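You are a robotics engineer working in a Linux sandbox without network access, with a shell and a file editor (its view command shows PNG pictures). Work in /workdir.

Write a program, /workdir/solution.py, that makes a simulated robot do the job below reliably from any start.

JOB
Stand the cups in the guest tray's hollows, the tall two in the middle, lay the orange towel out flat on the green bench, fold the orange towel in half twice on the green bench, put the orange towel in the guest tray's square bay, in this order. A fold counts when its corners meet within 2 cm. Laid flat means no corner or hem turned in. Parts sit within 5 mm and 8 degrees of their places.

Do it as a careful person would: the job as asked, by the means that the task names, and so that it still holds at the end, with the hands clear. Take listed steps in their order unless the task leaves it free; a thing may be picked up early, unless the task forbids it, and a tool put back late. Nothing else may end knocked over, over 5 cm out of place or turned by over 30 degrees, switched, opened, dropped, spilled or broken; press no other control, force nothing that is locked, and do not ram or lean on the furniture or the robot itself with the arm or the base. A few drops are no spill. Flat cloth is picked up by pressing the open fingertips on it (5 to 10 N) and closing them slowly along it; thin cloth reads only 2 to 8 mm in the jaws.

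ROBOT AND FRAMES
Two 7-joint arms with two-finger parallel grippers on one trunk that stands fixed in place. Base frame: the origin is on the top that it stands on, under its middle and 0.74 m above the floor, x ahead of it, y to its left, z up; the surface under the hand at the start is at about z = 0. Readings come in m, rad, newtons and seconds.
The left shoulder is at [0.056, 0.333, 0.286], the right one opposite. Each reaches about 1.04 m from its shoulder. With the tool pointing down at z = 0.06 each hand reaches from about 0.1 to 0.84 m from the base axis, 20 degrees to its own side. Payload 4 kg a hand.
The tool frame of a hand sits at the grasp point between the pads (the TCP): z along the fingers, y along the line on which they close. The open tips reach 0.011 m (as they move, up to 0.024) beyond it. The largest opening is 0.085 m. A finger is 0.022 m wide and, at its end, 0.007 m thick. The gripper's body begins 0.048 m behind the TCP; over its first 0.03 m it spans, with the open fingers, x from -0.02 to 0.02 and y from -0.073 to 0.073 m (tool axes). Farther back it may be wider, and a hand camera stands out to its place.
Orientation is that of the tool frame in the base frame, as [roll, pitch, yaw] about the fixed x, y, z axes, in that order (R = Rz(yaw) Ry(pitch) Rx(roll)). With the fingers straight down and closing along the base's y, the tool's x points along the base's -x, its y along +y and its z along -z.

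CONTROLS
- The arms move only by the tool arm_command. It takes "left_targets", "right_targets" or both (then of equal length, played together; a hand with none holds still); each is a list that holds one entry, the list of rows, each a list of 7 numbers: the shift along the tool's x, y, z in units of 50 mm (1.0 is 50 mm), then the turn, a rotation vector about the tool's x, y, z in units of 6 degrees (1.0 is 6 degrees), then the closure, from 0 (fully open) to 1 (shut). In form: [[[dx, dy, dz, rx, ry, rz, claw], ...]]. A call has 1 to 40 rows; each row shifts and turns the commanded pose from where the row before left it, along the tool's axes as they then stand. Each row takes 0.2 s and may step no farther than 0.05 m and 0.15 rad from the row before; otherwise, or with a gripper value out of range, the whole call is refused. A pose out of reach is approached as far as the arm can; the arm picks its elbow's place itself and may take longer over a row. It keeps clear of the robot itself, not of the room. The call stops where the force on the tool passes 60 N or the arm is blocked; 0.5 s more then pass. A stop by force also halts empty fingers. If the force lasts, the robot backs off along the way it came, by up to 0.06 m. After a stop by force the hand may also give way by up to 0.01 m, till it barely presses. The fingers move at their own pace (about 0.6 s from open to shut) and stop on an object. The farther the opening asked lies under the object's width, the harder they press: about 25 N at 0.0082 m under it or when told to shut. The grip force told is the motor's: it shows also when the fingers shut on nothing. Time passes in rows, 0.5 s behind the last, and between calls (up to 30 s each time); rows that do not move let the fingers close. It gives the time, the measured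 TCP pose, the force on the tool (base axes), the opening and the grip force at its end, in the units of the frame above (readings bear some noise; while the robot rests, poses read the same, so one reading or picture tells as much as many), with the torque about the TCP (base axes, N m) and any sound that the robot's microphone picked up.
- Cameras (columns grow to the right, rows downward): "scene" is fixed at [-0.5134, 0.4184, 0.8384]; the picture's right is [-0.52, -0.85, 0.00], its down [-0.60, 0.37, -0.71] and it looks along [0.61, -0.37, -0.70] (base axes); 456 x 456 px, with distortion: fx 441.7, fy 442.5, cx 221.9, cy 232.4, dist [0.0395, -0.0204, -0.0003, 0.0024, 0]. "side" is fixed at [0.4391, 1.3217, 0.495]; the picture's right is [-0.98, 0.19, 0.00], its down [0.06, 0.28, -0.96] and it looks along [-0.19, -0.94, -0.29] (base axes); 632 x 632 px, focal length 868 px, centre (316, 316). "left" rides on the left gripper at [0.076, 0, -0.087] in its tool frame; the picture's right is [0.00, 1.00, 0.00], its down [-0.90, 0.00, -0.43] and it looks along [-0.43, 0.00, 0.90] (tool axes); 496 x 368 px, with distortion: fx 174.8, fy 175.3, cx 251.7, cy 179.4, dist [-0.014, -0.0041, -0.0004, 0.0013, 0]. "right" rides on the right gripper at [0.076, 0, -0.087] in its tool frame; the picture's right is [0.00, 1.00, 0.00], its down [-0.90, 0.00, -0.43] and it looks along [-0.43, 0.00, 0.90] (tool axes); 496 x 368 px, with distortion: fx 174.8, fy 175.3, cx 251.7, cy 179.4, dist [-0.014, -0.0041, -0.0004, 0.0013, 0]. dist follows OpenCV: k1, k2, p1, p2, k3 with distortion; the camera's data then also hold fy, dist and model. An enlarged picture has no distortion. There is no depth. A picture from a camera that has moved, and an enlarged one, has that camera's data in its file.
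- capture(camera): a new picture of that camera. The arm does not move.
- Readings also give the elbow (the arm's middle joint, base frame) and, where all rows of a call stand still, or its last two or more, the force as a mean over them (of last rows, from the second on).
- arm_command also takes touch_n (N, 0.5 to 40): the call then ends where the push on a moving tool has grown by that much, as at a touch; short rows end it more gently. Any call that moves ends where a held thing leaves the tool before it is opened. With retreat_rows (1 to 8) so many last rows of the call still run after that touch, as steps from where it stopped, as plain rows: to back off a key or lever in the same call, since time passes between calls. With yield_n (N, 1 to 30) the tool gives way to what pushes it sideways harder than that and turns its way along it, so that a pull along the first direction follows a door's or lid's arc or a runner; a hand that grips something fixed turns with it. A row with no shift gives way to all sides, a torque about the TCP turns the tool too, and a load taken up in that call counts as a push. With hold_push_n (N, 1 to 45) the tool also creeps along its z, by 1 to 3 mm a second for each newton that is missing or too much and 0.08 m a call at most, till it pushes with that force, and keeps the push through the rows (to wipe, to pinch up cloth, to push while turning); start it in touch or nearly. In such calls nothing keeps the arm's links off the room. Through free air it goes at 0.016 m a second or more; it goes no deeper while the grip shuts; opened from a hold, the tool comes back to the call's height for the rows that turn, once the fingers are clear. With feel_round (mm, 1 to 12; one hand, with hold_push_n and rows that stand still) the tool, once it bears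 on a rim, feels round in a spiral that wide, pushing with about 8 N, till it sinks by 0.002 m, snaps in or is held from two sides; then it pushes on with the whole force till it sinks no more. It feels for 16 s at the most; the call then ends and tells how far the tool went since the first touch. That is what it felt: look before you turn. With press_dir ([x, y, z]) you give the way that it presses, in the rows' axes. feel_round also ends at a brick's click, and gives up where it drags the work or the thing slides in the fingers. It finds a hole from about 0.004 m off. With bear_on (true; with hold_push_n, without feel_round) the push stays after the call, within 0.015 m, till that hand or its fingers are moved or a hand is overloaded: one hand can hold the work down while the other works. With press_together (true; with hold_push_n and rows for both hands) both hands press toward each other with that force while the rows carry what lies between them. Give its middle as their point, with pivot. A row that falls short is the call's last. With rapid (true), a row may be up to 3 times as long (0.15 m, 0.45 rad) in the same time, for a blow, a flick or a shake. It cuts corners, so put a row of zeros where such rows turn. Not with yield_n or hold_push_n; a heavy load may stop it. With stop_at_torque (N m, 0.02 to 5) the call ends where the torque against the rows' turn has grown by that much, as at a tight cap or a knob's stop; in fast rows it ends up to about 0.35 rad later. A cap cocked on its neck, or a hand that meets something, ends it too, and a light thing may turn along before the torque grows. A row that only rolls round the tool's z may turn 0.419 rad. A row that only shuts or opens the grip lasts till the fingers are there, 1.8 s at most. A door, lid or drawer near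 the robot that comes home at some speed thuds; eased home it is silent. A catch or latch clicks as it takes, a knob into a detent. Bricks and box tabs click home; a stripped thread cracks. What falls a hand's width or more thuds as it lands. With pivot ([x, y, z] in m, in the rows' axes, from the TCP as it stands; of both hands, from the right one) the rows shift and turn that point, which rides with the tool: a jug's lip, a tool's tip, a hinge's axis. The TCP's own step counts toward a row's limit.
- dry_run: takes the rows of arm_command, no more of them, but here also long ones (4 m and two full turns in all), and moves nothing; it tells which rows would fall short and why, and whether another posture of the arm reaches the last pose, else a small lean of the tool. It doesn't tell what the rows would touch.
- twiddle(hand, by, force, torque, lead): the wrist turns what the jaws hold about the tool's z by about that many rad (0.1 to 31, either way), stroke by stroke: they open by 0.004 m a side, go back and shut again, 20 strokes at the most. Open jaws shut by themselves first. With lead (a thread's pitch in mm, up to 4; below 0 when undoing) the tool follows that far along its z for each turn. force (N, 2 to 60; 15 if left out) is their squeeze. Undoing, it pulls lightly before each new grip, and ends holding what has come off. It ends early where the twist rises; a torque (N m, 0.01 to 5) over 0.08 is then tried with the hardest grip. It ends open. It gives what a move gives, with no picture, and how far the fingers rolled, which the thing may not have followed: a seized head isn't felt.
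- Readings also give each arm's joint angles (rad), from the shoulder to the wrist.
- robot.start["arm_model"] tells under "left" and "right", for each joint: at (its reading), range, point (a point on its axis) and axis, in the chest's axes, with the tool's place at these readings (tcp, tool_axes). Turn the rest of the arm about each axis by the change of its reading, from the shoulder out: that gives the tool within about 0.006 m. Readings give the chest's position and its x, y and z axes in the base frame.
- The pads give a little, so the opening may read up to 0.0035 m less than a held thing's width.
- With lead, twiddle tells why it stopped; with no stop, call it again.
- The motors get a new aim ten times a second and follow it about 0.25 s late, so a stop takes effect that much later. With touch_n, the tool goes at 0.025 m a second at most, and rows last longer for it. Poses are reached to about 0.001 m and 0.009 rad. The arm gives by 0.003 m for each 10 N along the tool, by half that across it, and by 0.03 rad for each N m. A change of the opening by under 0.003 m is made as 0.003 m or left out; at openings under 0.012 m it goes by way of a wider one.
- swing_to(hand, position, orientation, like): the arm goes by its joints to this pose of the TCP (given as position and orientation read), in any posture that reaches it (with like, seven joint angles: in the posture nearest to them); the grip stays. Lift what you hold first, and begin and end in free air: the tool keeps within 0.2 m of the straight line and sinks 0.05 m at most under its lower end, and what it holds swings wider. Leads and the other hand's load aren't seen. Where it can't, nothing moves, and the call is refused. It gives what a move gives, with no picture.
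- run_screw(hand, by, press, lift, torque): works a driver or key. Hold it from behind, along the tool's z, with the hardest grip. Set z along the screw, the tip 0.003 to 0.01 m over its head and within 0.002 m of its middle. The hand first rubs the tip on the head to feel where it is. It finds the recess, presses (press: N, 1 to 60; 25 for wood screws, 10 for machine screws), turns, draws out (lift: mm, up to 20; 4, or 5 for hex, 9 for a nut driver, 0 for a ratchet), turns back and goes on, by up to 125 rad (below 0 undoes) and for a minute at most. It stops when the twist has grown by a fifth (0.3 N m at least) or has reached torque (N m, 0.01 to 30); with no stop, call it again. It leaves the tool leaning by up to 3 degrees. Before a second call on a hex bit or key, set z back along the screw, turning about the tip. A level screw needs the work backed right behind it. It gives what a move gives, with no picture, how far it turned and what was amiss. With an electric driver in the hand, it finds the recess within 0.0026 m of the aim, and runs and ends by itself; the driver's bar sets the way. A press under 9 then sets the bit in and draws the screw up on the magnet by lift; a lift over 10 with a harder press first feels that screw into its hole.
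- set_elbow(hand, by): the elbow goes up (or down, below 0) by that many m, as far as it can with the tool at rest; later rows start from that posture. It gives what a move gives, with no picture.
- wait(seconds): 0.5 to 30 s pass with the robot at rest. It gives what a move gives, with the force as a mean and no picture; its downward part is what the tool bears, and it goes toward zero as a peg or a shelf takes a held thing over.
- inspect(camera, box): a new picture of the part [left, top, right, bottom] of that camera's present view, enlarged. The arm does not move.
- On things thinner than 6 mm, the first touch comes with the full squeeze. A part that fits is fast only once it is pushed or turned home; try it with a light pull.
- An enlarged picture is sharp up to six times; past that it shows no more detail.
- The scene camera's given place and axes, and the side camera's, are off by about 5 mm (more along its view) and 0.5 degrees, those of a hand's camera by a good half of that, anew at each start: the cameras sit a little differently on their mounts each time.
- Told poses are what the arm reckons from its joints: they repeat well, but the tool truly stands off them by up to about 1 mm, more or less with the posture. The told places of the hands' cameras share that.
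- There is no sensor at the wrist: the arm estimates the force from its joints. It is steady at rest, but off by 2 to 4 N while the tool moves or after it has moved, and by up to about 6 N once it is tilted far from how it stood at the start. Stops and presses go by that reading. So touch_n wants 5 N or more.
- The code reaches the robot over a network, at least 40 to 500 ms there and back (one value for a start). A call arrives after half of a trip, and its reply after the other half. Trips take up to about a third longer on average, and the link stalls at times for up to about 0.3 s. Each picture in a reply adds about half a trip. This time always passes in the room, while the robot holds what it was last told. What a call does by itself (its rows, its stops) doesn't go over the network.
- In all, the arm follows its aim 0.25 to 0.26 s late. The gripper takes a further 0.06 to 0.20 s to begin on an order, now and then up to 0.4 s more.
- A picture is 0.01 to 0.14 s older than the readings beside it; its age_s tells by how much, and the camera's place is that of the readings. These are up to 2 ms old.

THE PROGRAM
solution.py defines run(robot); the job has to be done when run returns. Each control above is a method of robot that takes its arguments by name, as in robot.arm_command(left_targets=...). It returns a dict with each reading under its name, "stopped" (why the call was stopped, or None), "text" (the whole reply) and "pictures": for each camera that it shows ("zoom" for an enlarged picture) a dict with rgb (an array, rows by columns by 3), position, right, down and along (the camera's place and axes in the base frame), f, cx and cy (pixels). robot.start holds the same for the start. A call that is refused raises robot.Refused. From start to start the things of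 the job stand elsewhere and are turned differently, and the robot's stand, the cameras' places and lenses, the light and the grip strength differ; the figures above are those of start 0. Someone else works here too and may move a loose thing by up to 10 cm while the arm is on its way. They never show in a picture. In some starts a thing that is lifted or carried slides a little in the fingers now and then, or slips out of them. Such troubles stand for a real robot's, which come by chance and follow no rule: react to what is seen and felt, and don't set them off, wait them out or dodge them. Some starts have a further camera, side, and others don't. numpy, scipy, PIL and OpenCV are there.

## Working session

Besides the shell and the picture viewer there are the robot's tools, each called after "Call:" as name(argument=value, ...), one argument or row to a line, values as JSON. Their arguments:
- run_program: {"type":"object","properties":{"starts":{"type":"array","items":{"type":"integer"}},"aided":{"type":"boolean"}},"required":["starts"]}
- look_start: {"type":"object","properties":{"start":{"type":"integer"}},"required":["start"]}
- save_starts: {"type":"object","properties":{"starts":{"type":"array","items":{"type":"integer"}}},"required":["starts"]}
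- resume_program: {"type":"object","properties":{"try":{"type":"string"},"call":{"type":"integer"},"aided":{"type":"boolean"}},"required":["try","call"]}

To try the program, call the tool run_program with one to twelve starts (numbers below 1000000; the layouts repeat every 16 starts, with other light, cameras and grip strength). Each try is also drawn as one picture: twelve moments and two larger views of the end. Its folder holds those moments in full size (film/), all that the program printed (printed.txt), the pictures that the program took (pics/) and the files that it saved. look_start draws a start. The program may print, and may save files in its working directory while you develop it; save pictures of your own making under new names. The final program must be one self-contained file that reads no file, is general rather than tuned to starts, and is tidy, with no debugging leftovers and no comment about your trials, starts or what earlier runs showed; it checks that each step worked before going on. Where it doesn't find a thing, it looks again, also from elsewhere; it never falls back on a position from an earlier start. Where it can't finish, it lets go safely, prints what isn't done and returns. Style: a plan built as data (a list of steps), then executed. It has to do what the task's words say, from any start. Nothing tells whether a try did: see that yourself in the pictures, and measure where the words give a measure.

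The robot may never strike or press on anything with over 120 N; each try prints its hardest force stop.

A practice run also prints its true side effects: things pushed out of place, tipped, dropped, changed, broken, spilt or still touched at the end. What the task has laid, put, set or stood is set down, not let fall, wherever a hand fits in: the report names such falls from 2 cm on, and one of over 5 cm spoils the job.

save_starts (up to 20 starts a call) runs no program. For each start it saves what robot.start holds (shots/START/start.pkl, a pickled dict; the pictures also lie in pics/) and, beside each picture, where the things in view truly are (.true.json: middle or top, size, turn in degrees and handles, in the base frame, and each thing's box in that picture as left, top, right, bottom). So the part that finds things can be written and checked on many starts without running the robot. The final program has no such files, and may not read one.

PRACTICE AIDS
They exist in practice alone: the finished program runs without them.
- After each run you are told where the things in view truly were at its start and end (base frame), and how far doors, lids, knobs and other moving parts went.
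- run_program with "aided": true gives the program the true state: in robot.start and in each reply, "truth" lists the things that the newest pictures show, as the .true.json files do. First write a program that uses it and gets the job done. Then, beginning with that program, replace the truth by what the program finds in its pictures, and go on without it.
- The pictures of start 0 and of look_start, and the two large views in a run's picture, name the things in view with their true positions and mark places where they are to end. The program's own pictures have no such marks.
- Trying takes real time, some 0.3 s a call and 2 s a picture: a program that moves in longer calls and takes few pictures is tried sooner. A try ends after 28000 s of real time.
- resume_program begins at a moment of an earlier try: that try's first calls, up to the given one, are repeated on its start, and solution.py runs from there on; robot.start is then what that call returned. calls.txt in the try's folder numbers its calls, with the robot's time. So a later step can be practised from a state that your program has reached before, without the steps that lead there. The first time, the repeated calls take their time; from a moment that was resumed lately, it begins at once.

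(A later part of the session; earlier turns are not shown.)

View /workdir/tmp/m.png

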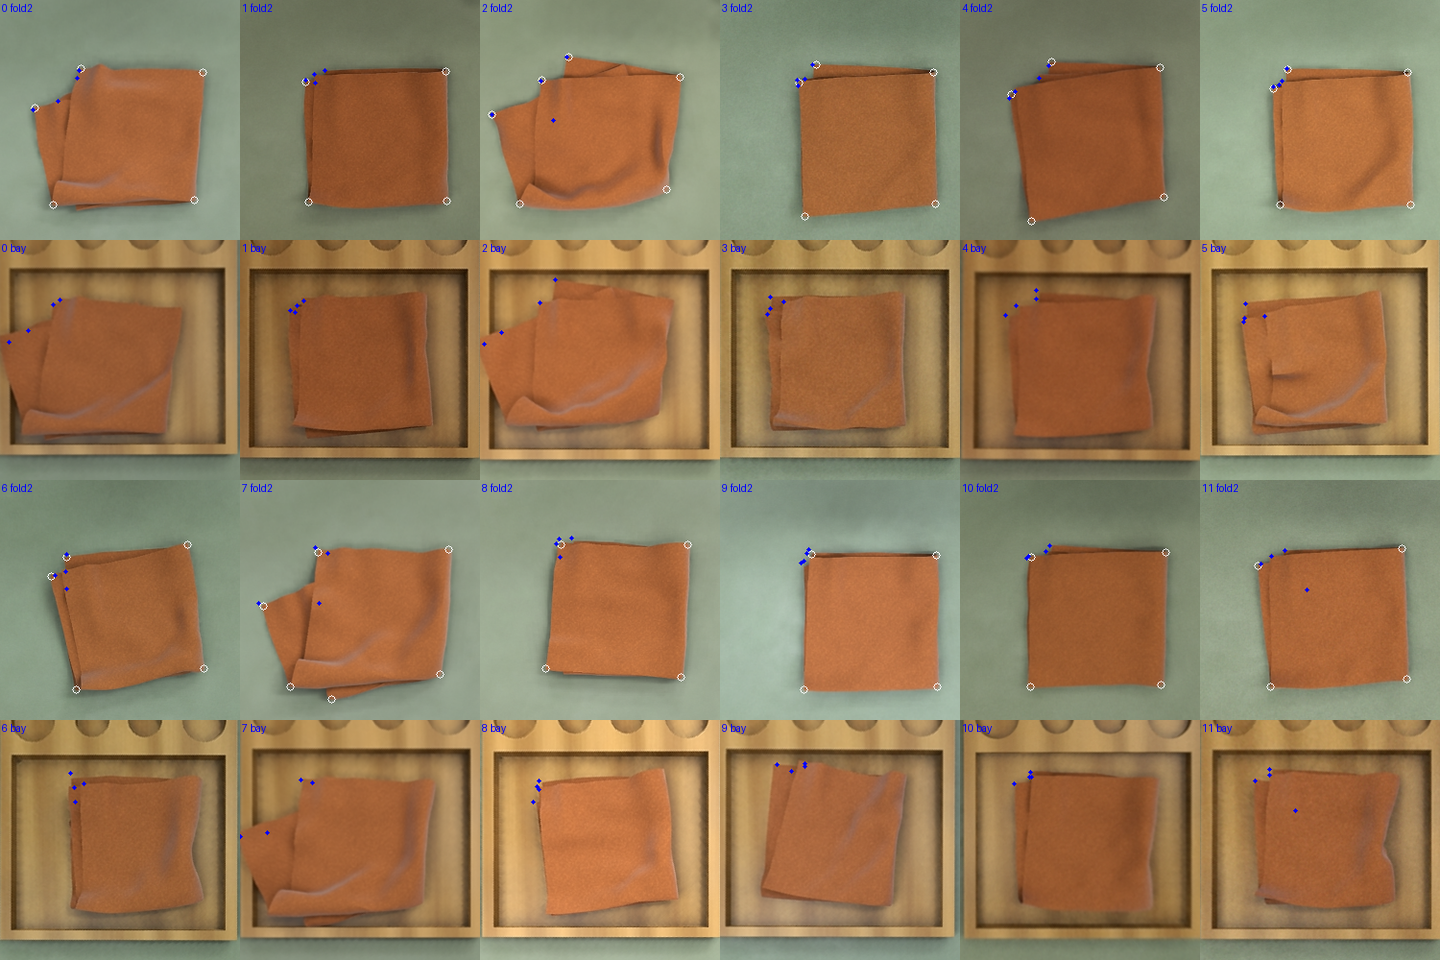

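```bash
cd /workdir && ls -la . src dev && cat src/10_core.py
```

```text
.:
total 84
drwxr-xr-x 10 agent agent  4096 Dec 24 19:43 .
drwxr-xr-x 22 root  root   4096 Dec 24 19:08 ..
drwxr-xr-x  2 agent agent  4096 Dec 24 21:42 __pycache__
drwxr-xr-x  2 agent agent  4096 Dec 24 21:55 dev
drwxr-xr-x  2 agent agent  4096 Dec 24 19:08 pics
drwxr-xr-x 92 agent agent  4096 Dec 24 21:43 runs
drwxr-xr-x 18 agent agent  4096 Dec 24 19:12 shots
-rw-r--r--  1 agent agent 44095 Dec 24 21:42 solution.py
drwxr-xr-x  2 agent agent  4096 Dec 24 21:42 src
drwxr-xr-x  3 agent agent  4096 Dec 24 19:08 start0
drwxr-xr-x  6 agent agent  4096 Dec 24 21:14 tmp

dev:
total 188
drwxr-xr-x  2 agent agent  4096 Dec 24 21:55 .
drwxr-xr-x 10 agent agent  4096 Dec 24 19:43 ..
-rw-r--r--  1 agent agent 13749 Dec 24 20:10 core_v1.py
-rw-r--r--  1 agent agent  1777 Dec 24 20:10 devhead.py
-rw-r--r--  1 agent agent  1092 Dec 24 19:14 e1.py
-rw-r--r--  1 agent agent  4490 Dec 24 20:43 e10.py
-rw-r--r--  1 agent agent   881 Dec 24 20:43 e10head.py
-rw-r--r--  1 agent agent  5221 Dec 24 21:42 e10lib.py
-rw-r--r--  1 agent agent  1381 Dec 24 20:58 e11.py
-rw-r--r--  1 agent agent   552 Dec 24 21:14 e12.py
-rw-r--r--  1 agent agent   698 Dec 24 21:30 e13.py
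-rw-r--r--  1 agent agent   497 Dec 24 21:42 e14.py
-rw-r--r--  1 agent agent  2689 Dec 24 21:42 e14lib.py
-rw-r--r--  1 agent agent   505 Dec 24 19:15 e2.py
-rw-r--r--  1 agent agent  1146 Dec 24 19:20 e3.py
-rw-r--r--  1 agent agent  1535 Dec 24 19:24 e4.py
-rw-r--r--  1 agent agent  1254 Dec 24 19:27 e5.py
-rw-r--r--  1 agent agent  6691 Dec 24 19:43 e6.py
-rw-r--r--  1 agent agent  4842 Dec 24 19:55 e6lib.py
-rw-r--r--  1 agent agent  2600 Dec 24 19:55 e7.py
-rw-r--r--  1 agent agent  7667 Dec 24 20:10 e8.py
-rw-r--r--  1 agent agent  8240 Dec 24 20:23 e9.py
-rw-r--r--  1 agent agent  2228 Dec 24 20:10 fake.py
-rw-r--r--  1 agent agent   640 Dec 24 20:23 fk.py
-rw-r--r--  1 agent agent   597 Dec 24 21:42 fk2.py
-rw-r--r--  1 agent agent   858 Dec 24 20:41 gapchk.py
-rw-r--r--  1 agent agent  5324 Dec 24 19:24 lib0.py
-rwxr-xr-x  1 agent agent   121 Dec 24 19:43 mk.sh
-rw-r--r--  1 agent agent   660 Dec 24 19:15 mont.py
-rw-r--r--  1 agent agent  1051 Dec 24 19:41 off1.py
-rw-r--r--  1 agent agent   936 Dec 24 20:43 off2.py
-rw-r--r--  1 agent agent  1214 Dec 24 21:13 off3.py
-rw-r--r--  1 agent agent   757 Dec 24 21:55 pack.py
-rw-r--r--  1 agent agent   714 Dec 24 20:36 seq.py
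-rw-r--r--  1 agent agent  1009 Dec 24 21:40 slip.py
-rw-r--r--  1 agent agent  1232 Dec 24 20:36 sum9.py

src:
total 48
drwxr-xr-x  2 agent agent  4096 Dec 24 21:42 .
drwxr-xr-x 10 agent agent  4096 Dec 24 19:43 ..
-rw-r--r--  1 agent agent 18845 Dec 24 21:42 10_core.py
-rw-r--r--  1 agent agent  5458 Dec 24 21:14 30_outline.py
-rw-r--r--  1 agent agent  2374 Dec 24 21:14 40_cloth.py
-rw-r--r--  1 agent agent  6353 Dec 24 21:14 45_spread.py
"""Sets out a guest tray: cups into its hollows, the towel laid flat, folded twice and put in its bay."""
from dataclasses import astuple, dataclass, replace
from functools import cached_property
from itertools import permutations, product

import cv2
import numpy as np
from scipy import ndimage
from scipy.optimize import least_squares
from scipy.spatial.transform import Rotation

HANDS = ("left", "right")
SIDE = {"left": 1.0, "right": -1.0}
OTHER = {"left": "right", "right": "left"}

# The robot (m, rad).
MAX_OPENING = 0.085
UPPER_ARM, FOREARM, WRIST_TO_TCP = 0.42, 0.314, 0.31
WRIST_RANGE = (0.255, 0.72)          # distance from shoulder to wrist at which an arm moves freely
TURN_RANGE = (0.15, 6.1)             # heading from the arm's own bearing, toward its own side
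ELBOW_SWING = 0.45                   # twist of the forearm from which on the elbow counts as swung out
LEANS = np.radians([0, 3, -3, 6, -6, 9, -9, 12, -12, 15, -15, 18, -18])
FINGERS_DOWN = np.diag([-1.0, 1.0, -1.0])
CAMERA_PLACE = np.array([0.076, 0.0, -0.087])
CAMERA_AXES = np.array([[0.0, 1.0, 0.0], [-0.9026, 0.0, -0.4305], [-0.4305, 0.0, 0.9026]]).T


class Trouble(Exception):
    """A move or a step that did not work out."""


def unit(v):
    return np.asarray(v, float) / np.linalg.norm(v)


def dist(a, b):
    return float(np.linalg.norm(np.asarray(a) - np.asarray(b)))


def bearing(v):
    return float(np.arctan2(v[1], v[0]))


def toward(angle):
    return np.array([np.cos(angle), np.sin(angle)])


def leftward(v):
    return np.array([-v[1], v[0]])


def wrap(angle, period=2 * np.pi):
    return (angle + period / 2) % period - period / 2


def at_height(xy, z):
    xy = np.asarray(xy, float)
    return np.concatenate([xy, np.full(xy.shape[:-1] + (1,), z)], axis=-1)


def tip_reach(opening):
    """How far the fingertips stand beyond the TCP at this opening."""
    return 0.0238 - 0.0128 * (opening / MAX_OPENING) ** 3


# ---------------------------------------------------------------- moving

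@dataclass(frozen=True)
class Pose:
    """A hand with its fingers down, by the place of its fingertips. The camera looks at them toward `heading` and
    the jaws close across it; `lean` carries the wrist toward the heading and `roll` to the right of it."""
    xy: np.ndarray
    z: float
    heading: float = 0.0
    opening: float = MAX_OPENING
    lean: float = 0.0
    roll: float = 0.0

    @cached_property
    def axes(self):
        return Rotation.from_euler("ZYX", [self.heading, self.lean, self.roll]).as_matrix() @ FINGERS_DOWN

    @cached_property
    def position(self):
        """Where the TCP is."""
        return at_height(self.xy, self.z) - tip_reach(self.opening) * self.axes[:, 2]

    def but(self, **changes):
        return replace(self, **changes)

    def shifted(self, by=(0.0, 0.0), up=0.0):
        return replace(self, xy=self.xy + np.asarray(by), z=self.z + up)

    def turned(self, halves):
        """The same grip, with the hand turned by so many half turns."""
        sign = -1 if halves % 2 else 1
        return replace(self, heading=self.heading + halves * np.pi, lean=sign * self.lean, roll=sign * self.roll)

    @cached_property
    def balls(self):
        """Balls (x, y, z, radius) that fill the hand behind its fingers, the camera and the wrist."""
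        knuckle = 0.026 + 0.28 * self.opening
        balls = np.array([[0, knuckle, -0.065, 0.025], [0, -knuckle, -0.065, 0.025], [*CAMERA_PLACE, 0.035],
                          [0.05, 0.02, -0.145, 0.03], [0.05, -0.02, -0.145, 0.03], [-0.038, 0, -0.115, 0.022],
                          [0, 0, -0.11, 0.045],
                          [0, 0, -0.17, 0.048], [0, 0, -0.24, 0.052], [0, 0, -WRIST_TO_TCP, 0.06]])
        balls[:, :3] = self.position + balls[:, :3] @ self.axes.T
        return balls

    def blend(self, other, f):
        return Pose(*[(1 - f) * np.asarray(a) + f * np.asarray(b) for a, b in zip(astuple(self), astuple(other))])


class Rig:
    """The robot's arms, and the left hand's camera."""

    def __init__(self, robot):
        self.robot = robot
        self.state = dict(robot.start)
        chest = np.array(self.state["chest position"])
        self.shoulder = {h: np.array([0.06, 0.33 * SIDE[h], 0.0]) + chest for h in HANDS}
        self.lens = robot.start["pictures"].get("left")
        self.mount = np.zeros(6)
        self.far_limit = 0.64
        self.aim, self.pose = {}, {}
        for h in HANDS:
            self._take_reading(h, min(self.width(h), MAX_OPENING))

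    def measured(self, hand):
        return (np.array(self.state[hand + "_position"], float),
                Rotation.from_euler("xyz", self.state[hand + "_orientation"]).as_matrix())

    def width(self, hand):
        return self.state[hand + "_width"]

    def force(self, hand):
        return np.array(self.state[hand + "_force"], float)

    def read_pose(self, hand):
        return self._pose_at(hand, self.pose[hand].opening)

    def _pose_at(self, hand, opening):
        position, axes = self.measured(hand)
        heading, lean, roll = Rotation.from_matrix(axes @ FINGERS_DOWN).as_euler("ZYX")
        tips = position + tip_reach(opening) * axes[:, 2]
        wound = bearing(position - self.shoulder[hand]) + SIDE[hand] * (np.pi - self.state[hand + "_joint angles"][6])
        return Pose(tips[:2], tips[2], wound + wrap(heading - wound), opening, lean, roll)

    def _take_reading(self, hand, opening):
        self.aim[hand], self.pose[hand] = self.measured(hand), self._pose_at(hand, opening)

    def wrist_offset(self, hand, pose):
        return pose.position - WRIST_TO_TCP * pose.axes[:, 2] - self.shoulder[hand]

    def wrist_turn(self, hand, pose):
        return SIDE[hand] * (pose.heading - bearing(self.wrist_offset(hand, pose)))

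    def reaches(self, hand, pose):
        return (WRIST_RANGE[0] <= np.linalg.norm(self.wrist_offset(hand, pose)) <= WRIST_RANGE[1]
                and TURN_RANGE[0] <= self.wrist_turn(hand, pose) <= TURN_RANGE[1])

    def leaned(self, hand, pose):
        """This pose with the least lean at which the arm reaches it, or None."""
        tries = (pose.but(lean=pose.lean + lean) for lean in LEANS)
        return next((p for p in tries if self.reaches(hand, p)), None)

    def arm_balls(self, hand, pose):
        """Balls that fill the hand and the forearm, with the elbow up."""
        out = self.wrist_offset(hand, pose)
        reach = np.linalg.norm(out)
        along = (UPPER_ARM ** 2 - FOREARM ** 2 + reach ** 2) / (2 * reach)
        up = unit([0, 0, 1] - out * out[2] / reach ** 2)
        elbow = along * out / reach + np.sqrt(max(UPPER_ARM ** 2 - along ** 2, 0)) * up
        forearm = self.shoulder[hand] + np.linspace(out, elbow, 7)[1:]
        return np.vstack([pose.balls, at_height(forearm, 0.052)])

    def gap(self, ways):
        """The least room between the two arms as they go through their poses together."""
        pairs = ((self.arm_balls("left", p), self.arm_balls("right", q)) for p, q in zip(ways["left"], ways["right"]))
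        return min((np.linalg.norm(a[:, None, :3] - b[:, :3], axis=-1) - a[:, 3:] - b[:, 3]).min() for a, b in pairs)

    def fits(self, hand, way):
        """Each way to turn these poses by half turns and lean them so that the arm reaches them all, with its cost."""
        for halves in range(-3, 4):
            poses = [p.turned(halves) for p in way]
            if all(-0.5 < self.wrist_turn(hand, p) < 7 for p in poses):
                poses = [self.leaned(hand, p) for p in poses]
                if all(poses):
                    far_side = max((p.balls[:, 0] + p.balls[:, 3]).max() for p in poses) - self.far_limit
                    yield (max(abs(p.lean) for p in poses) + 20 * max(far_side, 0)
                           + 0.02 * abs(poses[0].heading - self.pose[hand].heading)), poses

    def fit(self, hand, way):
        """The easiest of these, or None."""
        return min(self.fits(hand, way), key=lambda fit: fit[0], default=(None, None))[1]

    def easiest_pair(self, choices):
        """Of each hand's (cost, poses), the cheapest two that keep the arms apart, or None."""
        pairs = sorted(product(choices["left"], choices["right"]), key=lambda pair: pair[0][0] + pair[1][0])
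        ways = ({"left": left[1], "right": right[1]} for left, right in pairs[:300])
        return next((way for way in ways if self.gap(way) > 0.006), None)

    def fit_both(self, ways):
        fitted = self.easiest_pair({h: list(self.fits(h, way)) for h, way in ways.items()})
        if fitted is None:
            raise Trouble("the two hands do not fit there")
        return fitted

    def _poses(self, ways, step):
        poses = {h: [self.pose[h]] for h in ways}
        for goals in zip(*ways.values()):
            legs = [(poses[h][-1], goal) for h, goal in zip(ways, goals)]
            count = max(max(dist(a.position, b.position) / step,
                            dist((a.heading, a.lean, a.roll), (b.heading, b.lean, b.roll)) / 0.125) for a, b in legs)
            count = max(1, int(np.ceil(count - 1e-6)))
            for h, (a, b) in zip(ways, legs):
                poses[h] += [a.blend(b, (i + 1) / count) for i in range(count)]
        return {h: p[1:] for h, p in poses.items()}

    def _rows(self, hand, poses):
        position, axes = self.aim[hand]
        rows = []
        for pose in poses:
            shift = axes.T @ (pose.position - position) / 0.05
            turn = Rotation.from_matrix(axes.T @ pose.axes).as_rotvec() / np.radians(6)
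            claw = np.clip(1 - pose.opening / MAX_OPENING, 0, 1)
            rows.append([float(v) for v in (*shift, *turn, claw)])
            position, axes = pose.position, pose.axes
        return [rows]

    def call(self, control, **arguments):
        try:
            reply = getattr(self.robot, control)(**arguments)
        except self.robot.Refused as refusal:
            raise Trouble(f"{control} was refused ({refusal})")
        self.state.update(reply)
        note_reply(self, control, reply)  # DEV
        return reply

    def move(self, ways, step=0.04, pressing=False, **options):
        """Take each hand through its list of poses, together. Returns True where a touch or a lost
        load ended the move early; raises Trouble where an arm was blocked or fell short."""
        poses = self._poses(ways, step)
        for first in range(0, len(next(iter(poses.values()))), 40):
            part = {h: p[first:first + 40] for h, p in poses.items()}
            reply = self.call("arm_command", **{h + "_targets": self._rows(h, p) for h, p in part.items()}, **options)
            astray = max(dist(self.measured(h)[0], p[-1].position) for h, p in part.items()) > 0.012
            for h, p in part.items():
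                if reply["stopped"] or astray:
                    self._take_reading(h, p[-1].opening)
                else:
                    self._arrive(h, p[-1], 0.0 if pressing else 0.5)
            if reply["stopped"] and "blocked" not in reply["stopped"]:
                return True
            if reply["stopped"] or astray:
                raise Trouble("an arm did not get to its pose")
        return False

    def _arrive(self, hand, goal, share):
        """Keep track of the pose that the robot aims at, which the next rows start from."""
        position, axes = self.measured(hand)
        lag = Rotation.from_matrix(goal.axes.T @ axes).as_rotvec()
        self.aim[hand] = (goal.position + share * (position - goal.position),
                          goal.axes @ Rotation.from_rotvec(share * lag).as_matrix())
        self.pose[hand] = goal

    def go(self, hand, *poses, **options):
        return self.move({hand: list(poses)}, **options)

    def round_shoulder(self, hand, start, end, f):
        """The pose at share f of the way from start to end, on a curve round the shoulder."""
        a, b = start.xy - self.shoulder[hand][:2], end.xy - self.shoulder[hand][:2]
        out = (1 - f) * np.linalg.norm(a) + f * np.linalg.norm(b)
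        return start.blend(end, f).but(xy=self.shoulder[hand][:2] + out * toward((1 - f) * bearing(a) + f * bearing(b)))

    def travel(self, goals, height=0.11):
        """Take the hands to these poses over everything on the bench."""
        ways = {}
        for h, goal in goals.items():
            start, end = (p.but(z=max(p.z, height)) for p in (self.pose[h], goal))
            ways[h] = [start] + [self.round_shoulder(h, start, end, f) for f in (0.25, 0.5, 0.75, 1.0)] + [goal]
        self.move(ways, step=0.042)
        for h in goals:
            self.raise_elbow(h)

    def raise_elbow(self, hand):
        """Bring the elbow back over the arm if it has swung out."""
        if abs(self.state[hand + "_joint angles"][4]) > ELBOW_SWING:
            self.call("set_elbow", hand=hand, by=0.3)
            self._take_reading(hand, self.pose[hand].opening)

    def parked(self, hand, heading):
        return Pose(np.array([0.38, 0.48 * SIDE[hand]]), 0.22, SIDE[hand] * np.clip(SIDE[hand] * heading, 0.7, 6.3))

    def park(self, hand):
        goal = self.parked(hand, self.pose[hand].heading)
        if dist(self.pose[hand].position, goal.position) > 0.01:
            self.travel({hand: goal})

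    def approach(self, goals):
        """Travel so that the hands do their turning while they are well apart."""
        self.park("right")
        if "right" not in goals:
            return self.travel(goals)
        left = goals.get("left", self.parked("left", self.pose["left"].heading))
        self.travel({"left": left, "right": self.parked("right", goals["right"].heading)})
        self.travel({"right": goals["right"]})

    def unwind(self):
        """Bring both arms to the posture that all moves reckon with: shoulder forward, elbow up."""
        for h in HANDS:
            angles = self.state[h + "_joint angles"]
            if angles[1] < 0 or angles[5] < 0 or max(abs(angles[2]), abs(angles[4])) > 2.2:
                ready = Pose(self.pose[h].xy, 0.3, SIDE[h] * 1.0 + bearing(self.wrist_offset(h, self.pose[h])))
                self.call("swing_to", hand=h, position=ready.position.tolist(), like=[0, 0.4, 0, 1.5, 0, 1.3, np.pi - 1.0],
                          orientation=Rotation.from_matrix(ready.axes).as_euler("xyz").tolist())
                self._take_reading(h, MAX_OPENING)

    def picture(self):
        return Picture(self.call("capture", camera="left")["pictures"]["left"], self.mount)

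    def close_up(self, points):
        """An enlarged picture that holds these points."""
        position, axes = self.measured("left")
        seen = (points - position - axes @ CAMERA_PLACE) @ axes @ CAMERA_AXES
        pixels = [self.lens["cx"], self.lens["cy"]] + self.lens["f"] * seen[:, :2] / np.maximum(seen[:, 2:], 0.02)
        size = np.array(self.lens["rgb"].shape[1::-1])
        low = np.clip(pixels.min(0), 0, size - 40)
        high = np.clip(pixels.max(0), low + 40, size)
        return Picture(self.call("inspect", camera="left", box=[int(v) for v in (*low, *high)])["pictures"]["zoom"], self.mount)


# ---------------------------------------------------------------- pictures

class Picture:
    """A picture with its camera. `mount` corrects the camera's told place (m) and axes (rad)."""

    def __init__(self, data, mount=None):
        self.data = data
        self.rgb = np.asarray(data["rgb"], np.float32)
        self.axes = np.stack([data["right"], data["down"], data["along"]], axis=1).astype(float)
        self.position = np.array(data["position"], float)
        if mount is not None:
            self.position = self.position + self.axes @ mount[:3]
            self.axes = self.axes @ Rotation.from_rotvec(mount[3:]).as_matrix()
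        self.focal = np.array([data["f"], data.get("fy", data["f"])])
        self.centre = np.array([data["cx"], data["cy"]])

    def project(self, points):
        seen = (points - self.position) @ self.axes
        depth = np.maximum(seen[..., 2], 1e-3)
        x, y = np.clip(seen[..., 0] / depth, -2, 2), np.clip(seen[..., 1] / depth, -2, 2)
        if self.data.get("dist") is not None:
            k1, k2, p1, p2, k3 = self.data["dist"]
            r2 = x * x + y * y
            k = 1 + r2 * (k1 + r2 * (k2 + r2 * k3))
            x, y = (x * k + 2 * p1 * x * y + p2 * (r2 + 2 * x * x), y * k + p1 * (r2 + 2 * y * y) + 2 * p2 * x * y)
        return self.centre + self.focal * np.stack([x, y], axis=-1)

    def on_plane(self, pixels, z):
        """Where pixels of an enlarged picture lie at height z."""
        rays = at_height((pixels - self.centre) / self.focal, 1.0) @ self.axes.T
        return (self.position + rays * ((z - self.position[2]) / rays[..., 2])[..., None])[..., :2]

    def sample(self, points):
        """The colours at a grid of points, and which of these are in the picture."""
        pixels = self.project(points).astype(np.float32)
        inside = np.all((pixels >= 1) & (pixels <= np.array(self.rgb.shape[1::-1]) - 2), axis=-1)
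        colours = cv2.remap(self.rgb, pixels[..., 0], pixels[..., 1], cv2.INTER_LINEAR, borderMode=cv2.BORDER_REPLICATE)
        return colours, inside


def redness(rgb):
    return np.log((rgb[..., 0] + 3) / (rgb[..., 1] + 3))


def yellowness(rgb):
    return np.log((rgb[..., 1] + 3) / (rgb[..., 2] + 3))


class TopView:
    """A picture laid out on the plane at height z: rows run along x, columns along y."""

    def __init__(self, picture, centre, half, z, cell=0.001):
        self.picture, self.cell = picture, cell
        self.origin = np.asarray(centre, float) - half
        counts = np.round(2 * np.broadcast_to(half, 2) / cell).astype(int) + 1
        self.grid = self.origin + cell * np.stack(np.indices(counts), axis=-1)
        self.rgb, self.seen = picture.sample(at_height(self.grid, z))
        smooth = cv2.GaussianBlur(self.rgb, (0, 0), 0.8)
        red, yellow = redness(smooth), yellowness(smooth)
        green = self.seen & (red < 0.08) & (red > -0.25) & (yellow - red > 0.13)
        self.bench = np.median(smooth[green], axis=0) if green.sum() > 200 else np.array([130.0, 140.0, 118.0])
        self.red = red - redness(self.bench)
        self.yellow = yellow - yellowness(self.bench)

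    def place(self, cells):
        return self.origin + self.cell * np.asarray(cells, float)

    def value(self, field, xy):
        cells = (np.asarray(xy) - self.origin) / self.cell
        return ndimage.map_coordinates(np.asarray(field, np.float32), np.moveaxis(cells, -1, 0), order=1)


def square(centre, half, z):
    return at_height(centre + half * np.array([[1, 1], [1, -1], [-1, -1], [-1, 1]]), z)


def disc(radius):
    return cv2.getStructuringElement(cv2.MORPH_ELLIPSE, (2 * radius + 1, 2 * radius + 1))


def opened(mask, radius):
    return cv2.morphologyEx(mask.astype(np.uint8), cv2.MORPH_OPEN, disc(radius)) > 0
```

```bash
cd /workdir && cat src/30_outline.py src/40_cloth.py
```

```text
# ---------------------------------------------------------------- seeing the towel

TOWEL_SIDE = 0.275


class Outline:
    """The towel's outline on a top view, counter-clockwise in steps of 2 mm."""

    def __init__(self, view, mask):
        self.view, self.mask = view, mask
        self.area = mask.sum() * view.cell ** 2
        self.centre = view.grid[mask].mean(axis=0)
        self.whole = not (ndimage.binary_dilation(mask, iterations=3) & ~ndimage.binary_erosion(view.seen)).any()
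        contours, _ = cv2.findContours(mask.astype(np.uint8), cv2.RETR_EXTERNAL, cv2.CHAIN_APPROX_NONE)
        line = view.place(max(contours, key=len)[:, 0, ::-1])
        if cv2.contourArea(line.astype(np.float32), True) < 0:
            line = line[::-1]
        line = ndimage.gaussian_filter1d(line, 1.0, axis=0, mode="wrap")
        line = np.vstack([line, line[:1]])
        run = np.concatenate([[0], np.cumsum(np.linalg.norm(np.diff(line, axis=0), axis=1))])
        self.line = np.stack([np.interp(np.arange(0, run[-1], 0.002), run, line[:, k]) for k in (0, 1)], axis=1)

    def angles(self, steps):
        """The inner angle at each point of the outline, between the points so many steps before and after."""
        ahead, behind = np.roll(self.line, -steps, 0) - self.line, np.roll(self.line, steps, 0) - self.line
        return (np.arctan2(behind[:, 1], behind[:, 0]) - np.arctan2(ahead[:, 1], ahead[:, 0])) % (2 * np.pi)

    def tips(self):
        """Indices of the points where the outline comes to a tip."""
        angle = (self.angles(7) + self.angles(14)) / 2
        sharpest = ndimage.minimum_filter1d(angle, 21, mode="wrap")
        return np.flatnonzero((angle == sharpest) & (angle < np.radians(140)))

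    def inward(self, index):
        near = self.line[np.arange(index - 16, index + 17) % len(self.line)]
        return unit(near.mean(axis=0) - self.line[index])

    def stretch(self, first, last):
        return self.line[np.arange(first, first + (last - first) % len(self.line) + 1) % len(self.line)]

    @cached_property
    def quad(self):
        return fit_quad(self.line)

    @cached_property
    def corners(self):
        """The points of the outline that are nearest to the quad's corners."""
        return self.line[np.linalg.norm(self.line[:, None] - self.quad, axis=-1).argmin(axis=0)]

    @property
    def sides(self):
        return np.linalg.norm(np.roll(self.corners, -1, 0) - self.corners, axis=1)

    @property
    def lacks(self):
        """For each corner of the quad, how far short of it the cloth ends."""
        return np.linalg.norm(self.corners - self.quad, axis=1)

    def cover(self, points):
        """The share of each row of points that lies on cloth."""
        return self.view.value(self.mask, points).mean(axis=-1)


def find_towel(view, tray=None):
    """The outline of the largest orange patch. Over the tray only a full orange counts, as the wood is near it."""
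    strong = opened((view.red > 0.45) & (view.yellow > 0.1) & view.seen, max(1, round(0.004 / view.cell)))
    weak = (view.red > 0.24) & (view.yellow > -0.05) & view.seen
    if tray is not None:
        wood = tray.covers(view.grid, 0.012)
        weak &= ~wood | (ndimage.binary_dilation(strong, disc(max(1, round(0.003 / view.cell)))) & (view.red > 0.42))
    labels, count = ndimage.label(opened(weak, 1))
    if count == 0:
        return None
    seeds = ndimage.sum(strong, labels, np.arange(1, count + 1)) * view.cell ** 2
    if seeds.max() < 0.003:
        return None
    return Outline(view, ndimage.binary_fill_holes(labels == 1 + np.argmax(seeds)))


def rank_edges(outline):
    """Pairs of tips, likeliest first, that may be the two ends of one hem."""
    tips, angle = outline.tips(), outline.angles(14)
    ranked = []
    for first, last in permutations(tips, 2):
        a, b = outline.line[first], outline.line[last]
        between, span = outline.stretch(first, last), dist(a, b)
        if span < 0.15 or 0.002 * len(between) > 1.6 * span:
            continue
        inward = (between - a) @ leftward(unit(b - a))
        crooked = 0.5 * np.abs(inward).mean() + 2.5 * np.maximum(inward, 0).mean()
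        blunt = sum(max(0.0, angle[i] - np.radians(95)) for i in (first, last))
        misfit = max(0.4 * (TOWEL_SIDE - span), 2 * (span - TOWEL_SIDE - 0.008), 0)
        ranked.append((crooked + 0.03 * blunt + misfit, first, last))
    return sorted(ranked)


def fit_quad(line):
    """The four corners, counter-clockwise, where straight lines along an outline's four sides meet."""
    corners = cv2.boxPoints(cv2.minAreaRect((1000 * line).astype(np.float32))).astype(float) / 1000
    if cv2.contourArea(corners.astype(np.float32), True) < 0:
        corners = corners[::-1]
    for band in (0.03, 0.012, 0.006):
        sides = []
        for a, b in zip(corners, np.roll(corners, -1, 0)):
            along = (line - a) @ unit(b - a) / dist(a, b)
            near = line[(along > 0.12) & (along < 0.88) & (np.abs((line - a) @ leftward(unit(b - a))) < band)]
            if len(near) < 10:
                near = np.array([a, b])
            dx, dy, x, y = cv2.fitLine((1000 * near).astype(np.float32), cv2.DIST_L1, 0, 0.01, 0.001).ravel()
            sides.append([-dy, dx, (dx * y - dy * x) / 1000])
        sides = np.array(sides, float)
        corners = np.array([np.linalg.lstsq(sides[[k - 1, k], :2], sides[[k - 1, k], 2], rcond=None)[0] for k in range(4)])
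    return corners

# ---------------------------------------------------------------- handling cloth

LAYER = 0.0012                       # thickness of one layer of the towel
PRESS = 0.0026                       # how far under the touch the fingertips aim, for about 7 N


def together(ways, index):
    return {h: way[index] for h, way in ways.items()}


def press_on(rig, poses, layers, depth):
    """Bring the fingertips down on so many layers of cloth; gives the poses that press `depth` under the touch."""
    rig.approach({h: p.but(z=0.1) for h, p in poses.items()})
    rig.move({h: [p.but(z=layers * LAYER + above) for above in (0.018, 0.006, -0.0027)] for h, p in poses.items()}, pressing=True)
    return {h: p.but(z=rig.read_pose(h).z - depth) for h, p in poses.items()}


def pinch(rig, grips, stays, layers=1):
    """Press the open fingertips on the cloth and close them along it; gives the hands that then hold it.
    `stays` points to the finger that stays in place, or is zero where both move."""
    ways = {}
    for h, start in press_on(rig, grips, layers, PRESS).items():
        shut = start.shifted(stays[h] * start.opening / 2).but(opening=0.0)
        ways[h] = [start.blend(shut, f) for f in np.linspace(0, 1, 6)] + [shut.shifted(up=up) for up in (0.002, 0.004, 0.01, 0.025)]
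    rig.move(ways)
    note('HELD', [rig.width(h) for h in grips]); show(rig, 'pinched')  # DEV
    return [h for h in grips if holds(rig, h, layers)]


def holds(rig, hand, layers=1):
    return rig.width(hand) > 2 * LAYER * (layers - 0.6)


def smooth_out(rig, openings, stays, layers=1):
    """Let go with the fingertips pressed on the cloth, which draws the pinched ridge flat."""
    ways = {}
    for h, opening in openings.items():
        shut = rig.pose[h].but(z=layers * LAYER - 0.0012)
        apart = shut.shifted(-stays[h] * opening / 2).but(opening=opening)
        ways[h] = [shut.blend(apart, f) for f in np.linspace(0, 1, 5)] + [apart.shifted(up=up) for up in (0.002, 0.02, 0.08)]
    rig.move(ways)
    show(rig, 'released')  # DEV


def inner_fingers(grips):
    """For each hand, the way to its finger that is nearer to the other hand."""
    middle = np.mean([p.xy for p in grips.values()], axis=0)
    across = {h: leftward(toward(p.heading)) for h, p in grips.items()}
    return {h: across[h] * np.sign(across[h] @ (middle - p.xy)) for h, p in grips.items()}
```

```bash
cd /workdir && cat src/45_spread.py dev/devhead.py dev/e10head.py
```

```text
# ---------------------------------------------------------------- laying the towel flat

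PINCH = 0.035                        # opening of the jaws for a pinch of one layer
HANG = 0.305                         # height from which the towel hangs free


def spots_near(outline, index, heading):
    """Grips near a tip of the outline that have cloth under and between both fingers, with their costs."""
    pad = np.array(list(product((-0.009, -0.003, 0.003, 0.009), (PINCH / 2 + 0.001, PINCH / 2 + 0.006))))
    between = np.array(list(product((-0.009, 0, 0.009), np.linspace(-PINCH / 2, PINCH / 2, 7))))
    offsets = 0.003 * np.array(list(product(range(-16, 17), repeat=2)))
    places = outline.line[index] + offsets[np.argsort(np.linalg.norm(offsets, axis=1))]
    spots = []
    for turn in np.radians(range(-60, 61, 15)):
        axes = np.array([toward(heading + turn), leftward(toward(heading + turn))])
        covered = [outline.cover(places[:, None] + part @ axes) for part in (between, pad, -pad)]
        good = places[(covered[0] > 0.95) & (covered[1] > 0.6) & (covered[2] > 0.6)]
        if len(good):
            spots.append((dist(good[0], outline.line[index]) + 0.006 * abs(turn), Pose(good[0], 0.0, heading + turn, PINCH)))
    return spots


@dataclass
class Edge:
    """An edge of the towel to lift it by: the outline's points at its ends, by hand."""
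    outline: Outline
    ends: dict
    inward: np.ndarray
    clean: bool

    @property
    def along(self):
        return unit(self.outline.line[self.ends["left"]] - self.outline.line[self.ends["right"]])

    @property
    def heading(self):
        return bearing(self.along) - np.pi / 2

    def spots(self, hand):
        if not self.clean:
            return spots_near(self.outline, self.ends[hand], self.heading)
        place = self.outline.line[self.ends[hand]] - 0.026 * SIDE[hand] * self.along + 0.012 * self.inward
        return [(0.0, Pose(place, 0.0, self.heading, PINCH))]

    def way(self, hand, grip, centre):
        """The poses of one hand: pinch, draw apart, turn the edge square to the robot, hang, lay down."""
        ends = self.outline.line[list(self.ends.values())]
        half = max(dist(*ends) / 2 - 0.04, 0.09)
        onward = -np.sign(self.inward @ toward(self.heading))
        start = centre - [0.165 * onward, 0]
        across = leftward(toward(grip.heading))
        shut = grip.shifted(-SIDE[hand] * np.sign(across @ self.along) * across * PINCH / 2).but(opening=0.0)
        turning = [Pose((1 - f) * ends.mean(axis=0) + f * start + SIDE[hand] * half * leftward(toward((1 - f) * self.heading)),
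                        0.11 + f * (HANG - 0.11), grip.heading - f * self.heading, 0.0, (1 - f) * grip.lean)
                   for f in np.linspace(0, 1, 4)]
        laying = [turning[-1].shifted([onward * run, 0]).but(z=z)
                  for run, z in ((0, 0.275), (0.05, 0.21), (0.265, 0.016), (0.285, 0.006))]
        return [grip, shut] + turning + laying


def likely_edges(outline):
    for cost, first, last in rank_edges(outline):
        a, b = outline.line[first], outline.line[last]
        ends = dict(zip(("right", "left"), sorted((first, last), key=lambda i: bearing(outline.line[i] + [0.1, 0]))))
        yield Edge(outline, ends, leftward(unit(b - a)), cost < 0.012 and dist(a, b) > 0.25)


def plan_spread(rig, edge, centre, blocked):
    """The cheapest pair of ways for this edge that keeps the arms apart, or None."""
    choices = {h: [] for h in HANDS}
    for h in HANDS:
        spots = sorted((s for s in edge.spots(h) if not blocked(s[1])), key=lambda s: s[0])[:4]
        for (cost, grip), lean in product(spots, (0, 0.12, -0.12)):
            choices[h] += [(cost + 0.04 * effort, way) for effort, way in rig.fits(h, edge.way(h, grip.but(lean=lean), centre))]
    return rig.easiest_pair(choices)


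def spread(rig, edge, ways):
    """Lift the towel by both ends of an edge, draw that edge taut and lay the towel down, dragging it out."""
    grips = together(ways, 0)
    stays = inner_fingers(grips)
    if len(pinch(rig, grips, stays)) < 2:
        return smooth_out(rig, {h: 0.04 for h in HANDS}, stays)

    def apart(index, span):
        middle = (ways["left"][index].xy + ways["right"][index].xy) / 2
        return {h: way[index].but(xy=middle + span / 2 * unit(way[index].xy - middle)) for h, way in ways.items()}

    def through(indices, span):
        return {h: [apart(i, span)[h] for i in indices] for h in HANDS}

    span = dist(rig.pose["left"].xy, rig.pose["right"].xy)
    span = span + 0.006 if edge.clean else max(span, 0.18)
    rig.move(through(range(2, 6), span), step=0.035)
    show(rig, 'hang')  # DEV
    if not edge.clean and all(holds(rig, h) for h in HANDS):
        rig.move(through([5], 0.29), step=0.003, touch_n=6)
        span = dist(rig.pose["left"].xy, rig.pose["right"].xy) - 0.002
        note('SPAN', span)  # DEV
    holding = [h for h in HANDS if holds(rig, h)]
    if len(holding) == 2:
        rig.move(through(range(6, 10), span), step=0.025)
        smooth_out(rig, {h: PINCH for h in HANDS}, inner_fingers(rig.pose))
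    elif holding:
        rig.park(OTHER[holding[0]])
        rig.go(holding[0], *through(range(6, 10), 0.001)[holding[0]], step=0.025)
        smooth_out(rig, {holding[0]: PINCH}, {holding[0]: np.zeros(2)})


def stretch(rig, first, second, by):
    """Press a fingertip on the towel at each of two places and slide them apart, which draws out the folds between."""
    places = dict(zip(("right", "left"), sorted((first, second), key=lambda p: p[1] + 0.6 * p[0])))
    tips = {h: Pose(places[h], 0.0, 0.0, 0.012) for h in HANDS}
    tips = together(rig.fit_both({h: [p, p.shifted(by * unit(p.xy - places[OTHER[h]]))] for h, p in tips.items()}), 0)
    down = press_on(rig, tips, 1, 0.002)
    apart = {h: p.shifted(by * unit(p.xy - places[OTHER[h]])) for h, p in down.items()}
    rig.move({h: [down[h].blend(p, f) for f in np.linspace(0, 1, 7)] + [p] + [p.shifted(up=up) for up in (0.004, 0.02, 0.08)]
              for h, p in apart.items()})


def stretch_side(rig, outline, side):
    a, b = outline.quad[side], outline.quad[(side + 1) % 4]
    along = unit(b - a)
    stretch(rig, a + 0.032 * along + 0.025 * leftward(along), b - 0.032 * along + 0.025 * leftward(along),
            (TOWEL_SIDE - outline.sides[side]) / 2 + 0.006)

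# ---- dev only
import os, time, pickle
def note(*a):
    with open('log.txt','a') as f: print(*[np.round(x,4).tolist() if isinstance(x,np.ndarray) else round(x,4) if isinstance(x,float) else x for x in a],file=f)
def note_reply(rig,control,r):
    if control in('capture','inspect'): return
    ex={k:v for k,v in r.items() if not k.startswith(('left_','right_','chest','left joints','right joints','stopped in')) and k not in('text','t','pictures','truth','stopped')}
    note('  t',r.get('t'),control[:3],*[f"| {h[0]} {np.round(r[h+'_position'],4).tolist()} F{r[h+'_force']} w{r[h+'_width']} g{r[h+'_gripper_force']} ez{r[h+'_elbow'][2]:.2f} q{np.round(r[h+'_joint angles'],1).tolist()}".replace(', ',',') for h in HANDS],str(r['stopped'] or '')[:90],str(ex or '')[:300])
def true_towel(rig):
    t=[t for t in rig.state.get('truth',[]) if t['name']=='orange towel']; return t[0] if t else None
def show(rig,tag=''):
    t=true_towel(rig)
    if t: note('TOWEL',tag,t['own_corners'],t['lies_open'],t['top_z'])
COUNT=[0]
def save_view(tag,view,marks=(),rig=None,lines=()):
    COUNT[0]+=1
    im=np.ascontiguousarray(np.clip(view.rgb*view.seen[...,None],0,255).astype(np.uint8)[...,::-1])
    px=lambda p:tuple(int(round(v)) for v in ((np.asarray(p[:2])-view.origin)/view.cell)[::-1])
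    for p in marks: cv2.circle(im,px(p),4,(255,255,255),1)
    for a,b in lines: cv2.line(im,px(a),px(b),(255,255,0),1)
    t=rig and true_towel(rig)
    if t:
        for p in t['own_corners']: cv2.circle(im,px(p),2,(255,0,0),-1)
    cv2.imwrite(f'v{COUNT[0]:02d}_{tag}.png',im)
    d=dict(view.picture.data); d['truth']=t; d['used']=(view.picture.position,view.picture.axes); d['origin']=view.origin; d['shape']=view.seen.shape
    pickle.dump(d,open(f'v{COUNT[0]:02d}_{tag}.pkl','wb'))
def variant():
    return int(os.getcwd().split('start')[-1].split('/')[0].split('_')[0])
def survey(rig,c,half=0.2,tag='s'):
    rig.park('right')
    for _ in range(3):
        at=np.array([min(c[0]+0.02,0.5),max(c[1],-0.12)])
        rig.travel({'left':rig.fit('left',[Pose(at,0.33,0.0 if at[1]<0.2 else 0.7)])[0]})
        v=TopView(rig.close_up(square(c,half,0)),c,half+0.03,0.003); o=find_towel(v,TRAY)
        if o.whole: break
        c=o.centre
    show(rig,tag); save_view(tag,v,o.line[o.tips()],rig); return o
def spread_pass(rig,o,W):
    blocked=lambda p:TRAY.covers(p.xy,0.03)
    for edge in likely_edges(o):
        ways=plan_spread(rig,edge,W,blocked)
        if ways: break
    G=together(ways,0); note('EDGE',edge.clean,rig.gap(ways),G); save_view('plan',o.view,[p.xy for p in G.values()],rig,[[o.line[i] for i in edge.ends.values()]])
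    spread(rig,edge,ways)
```

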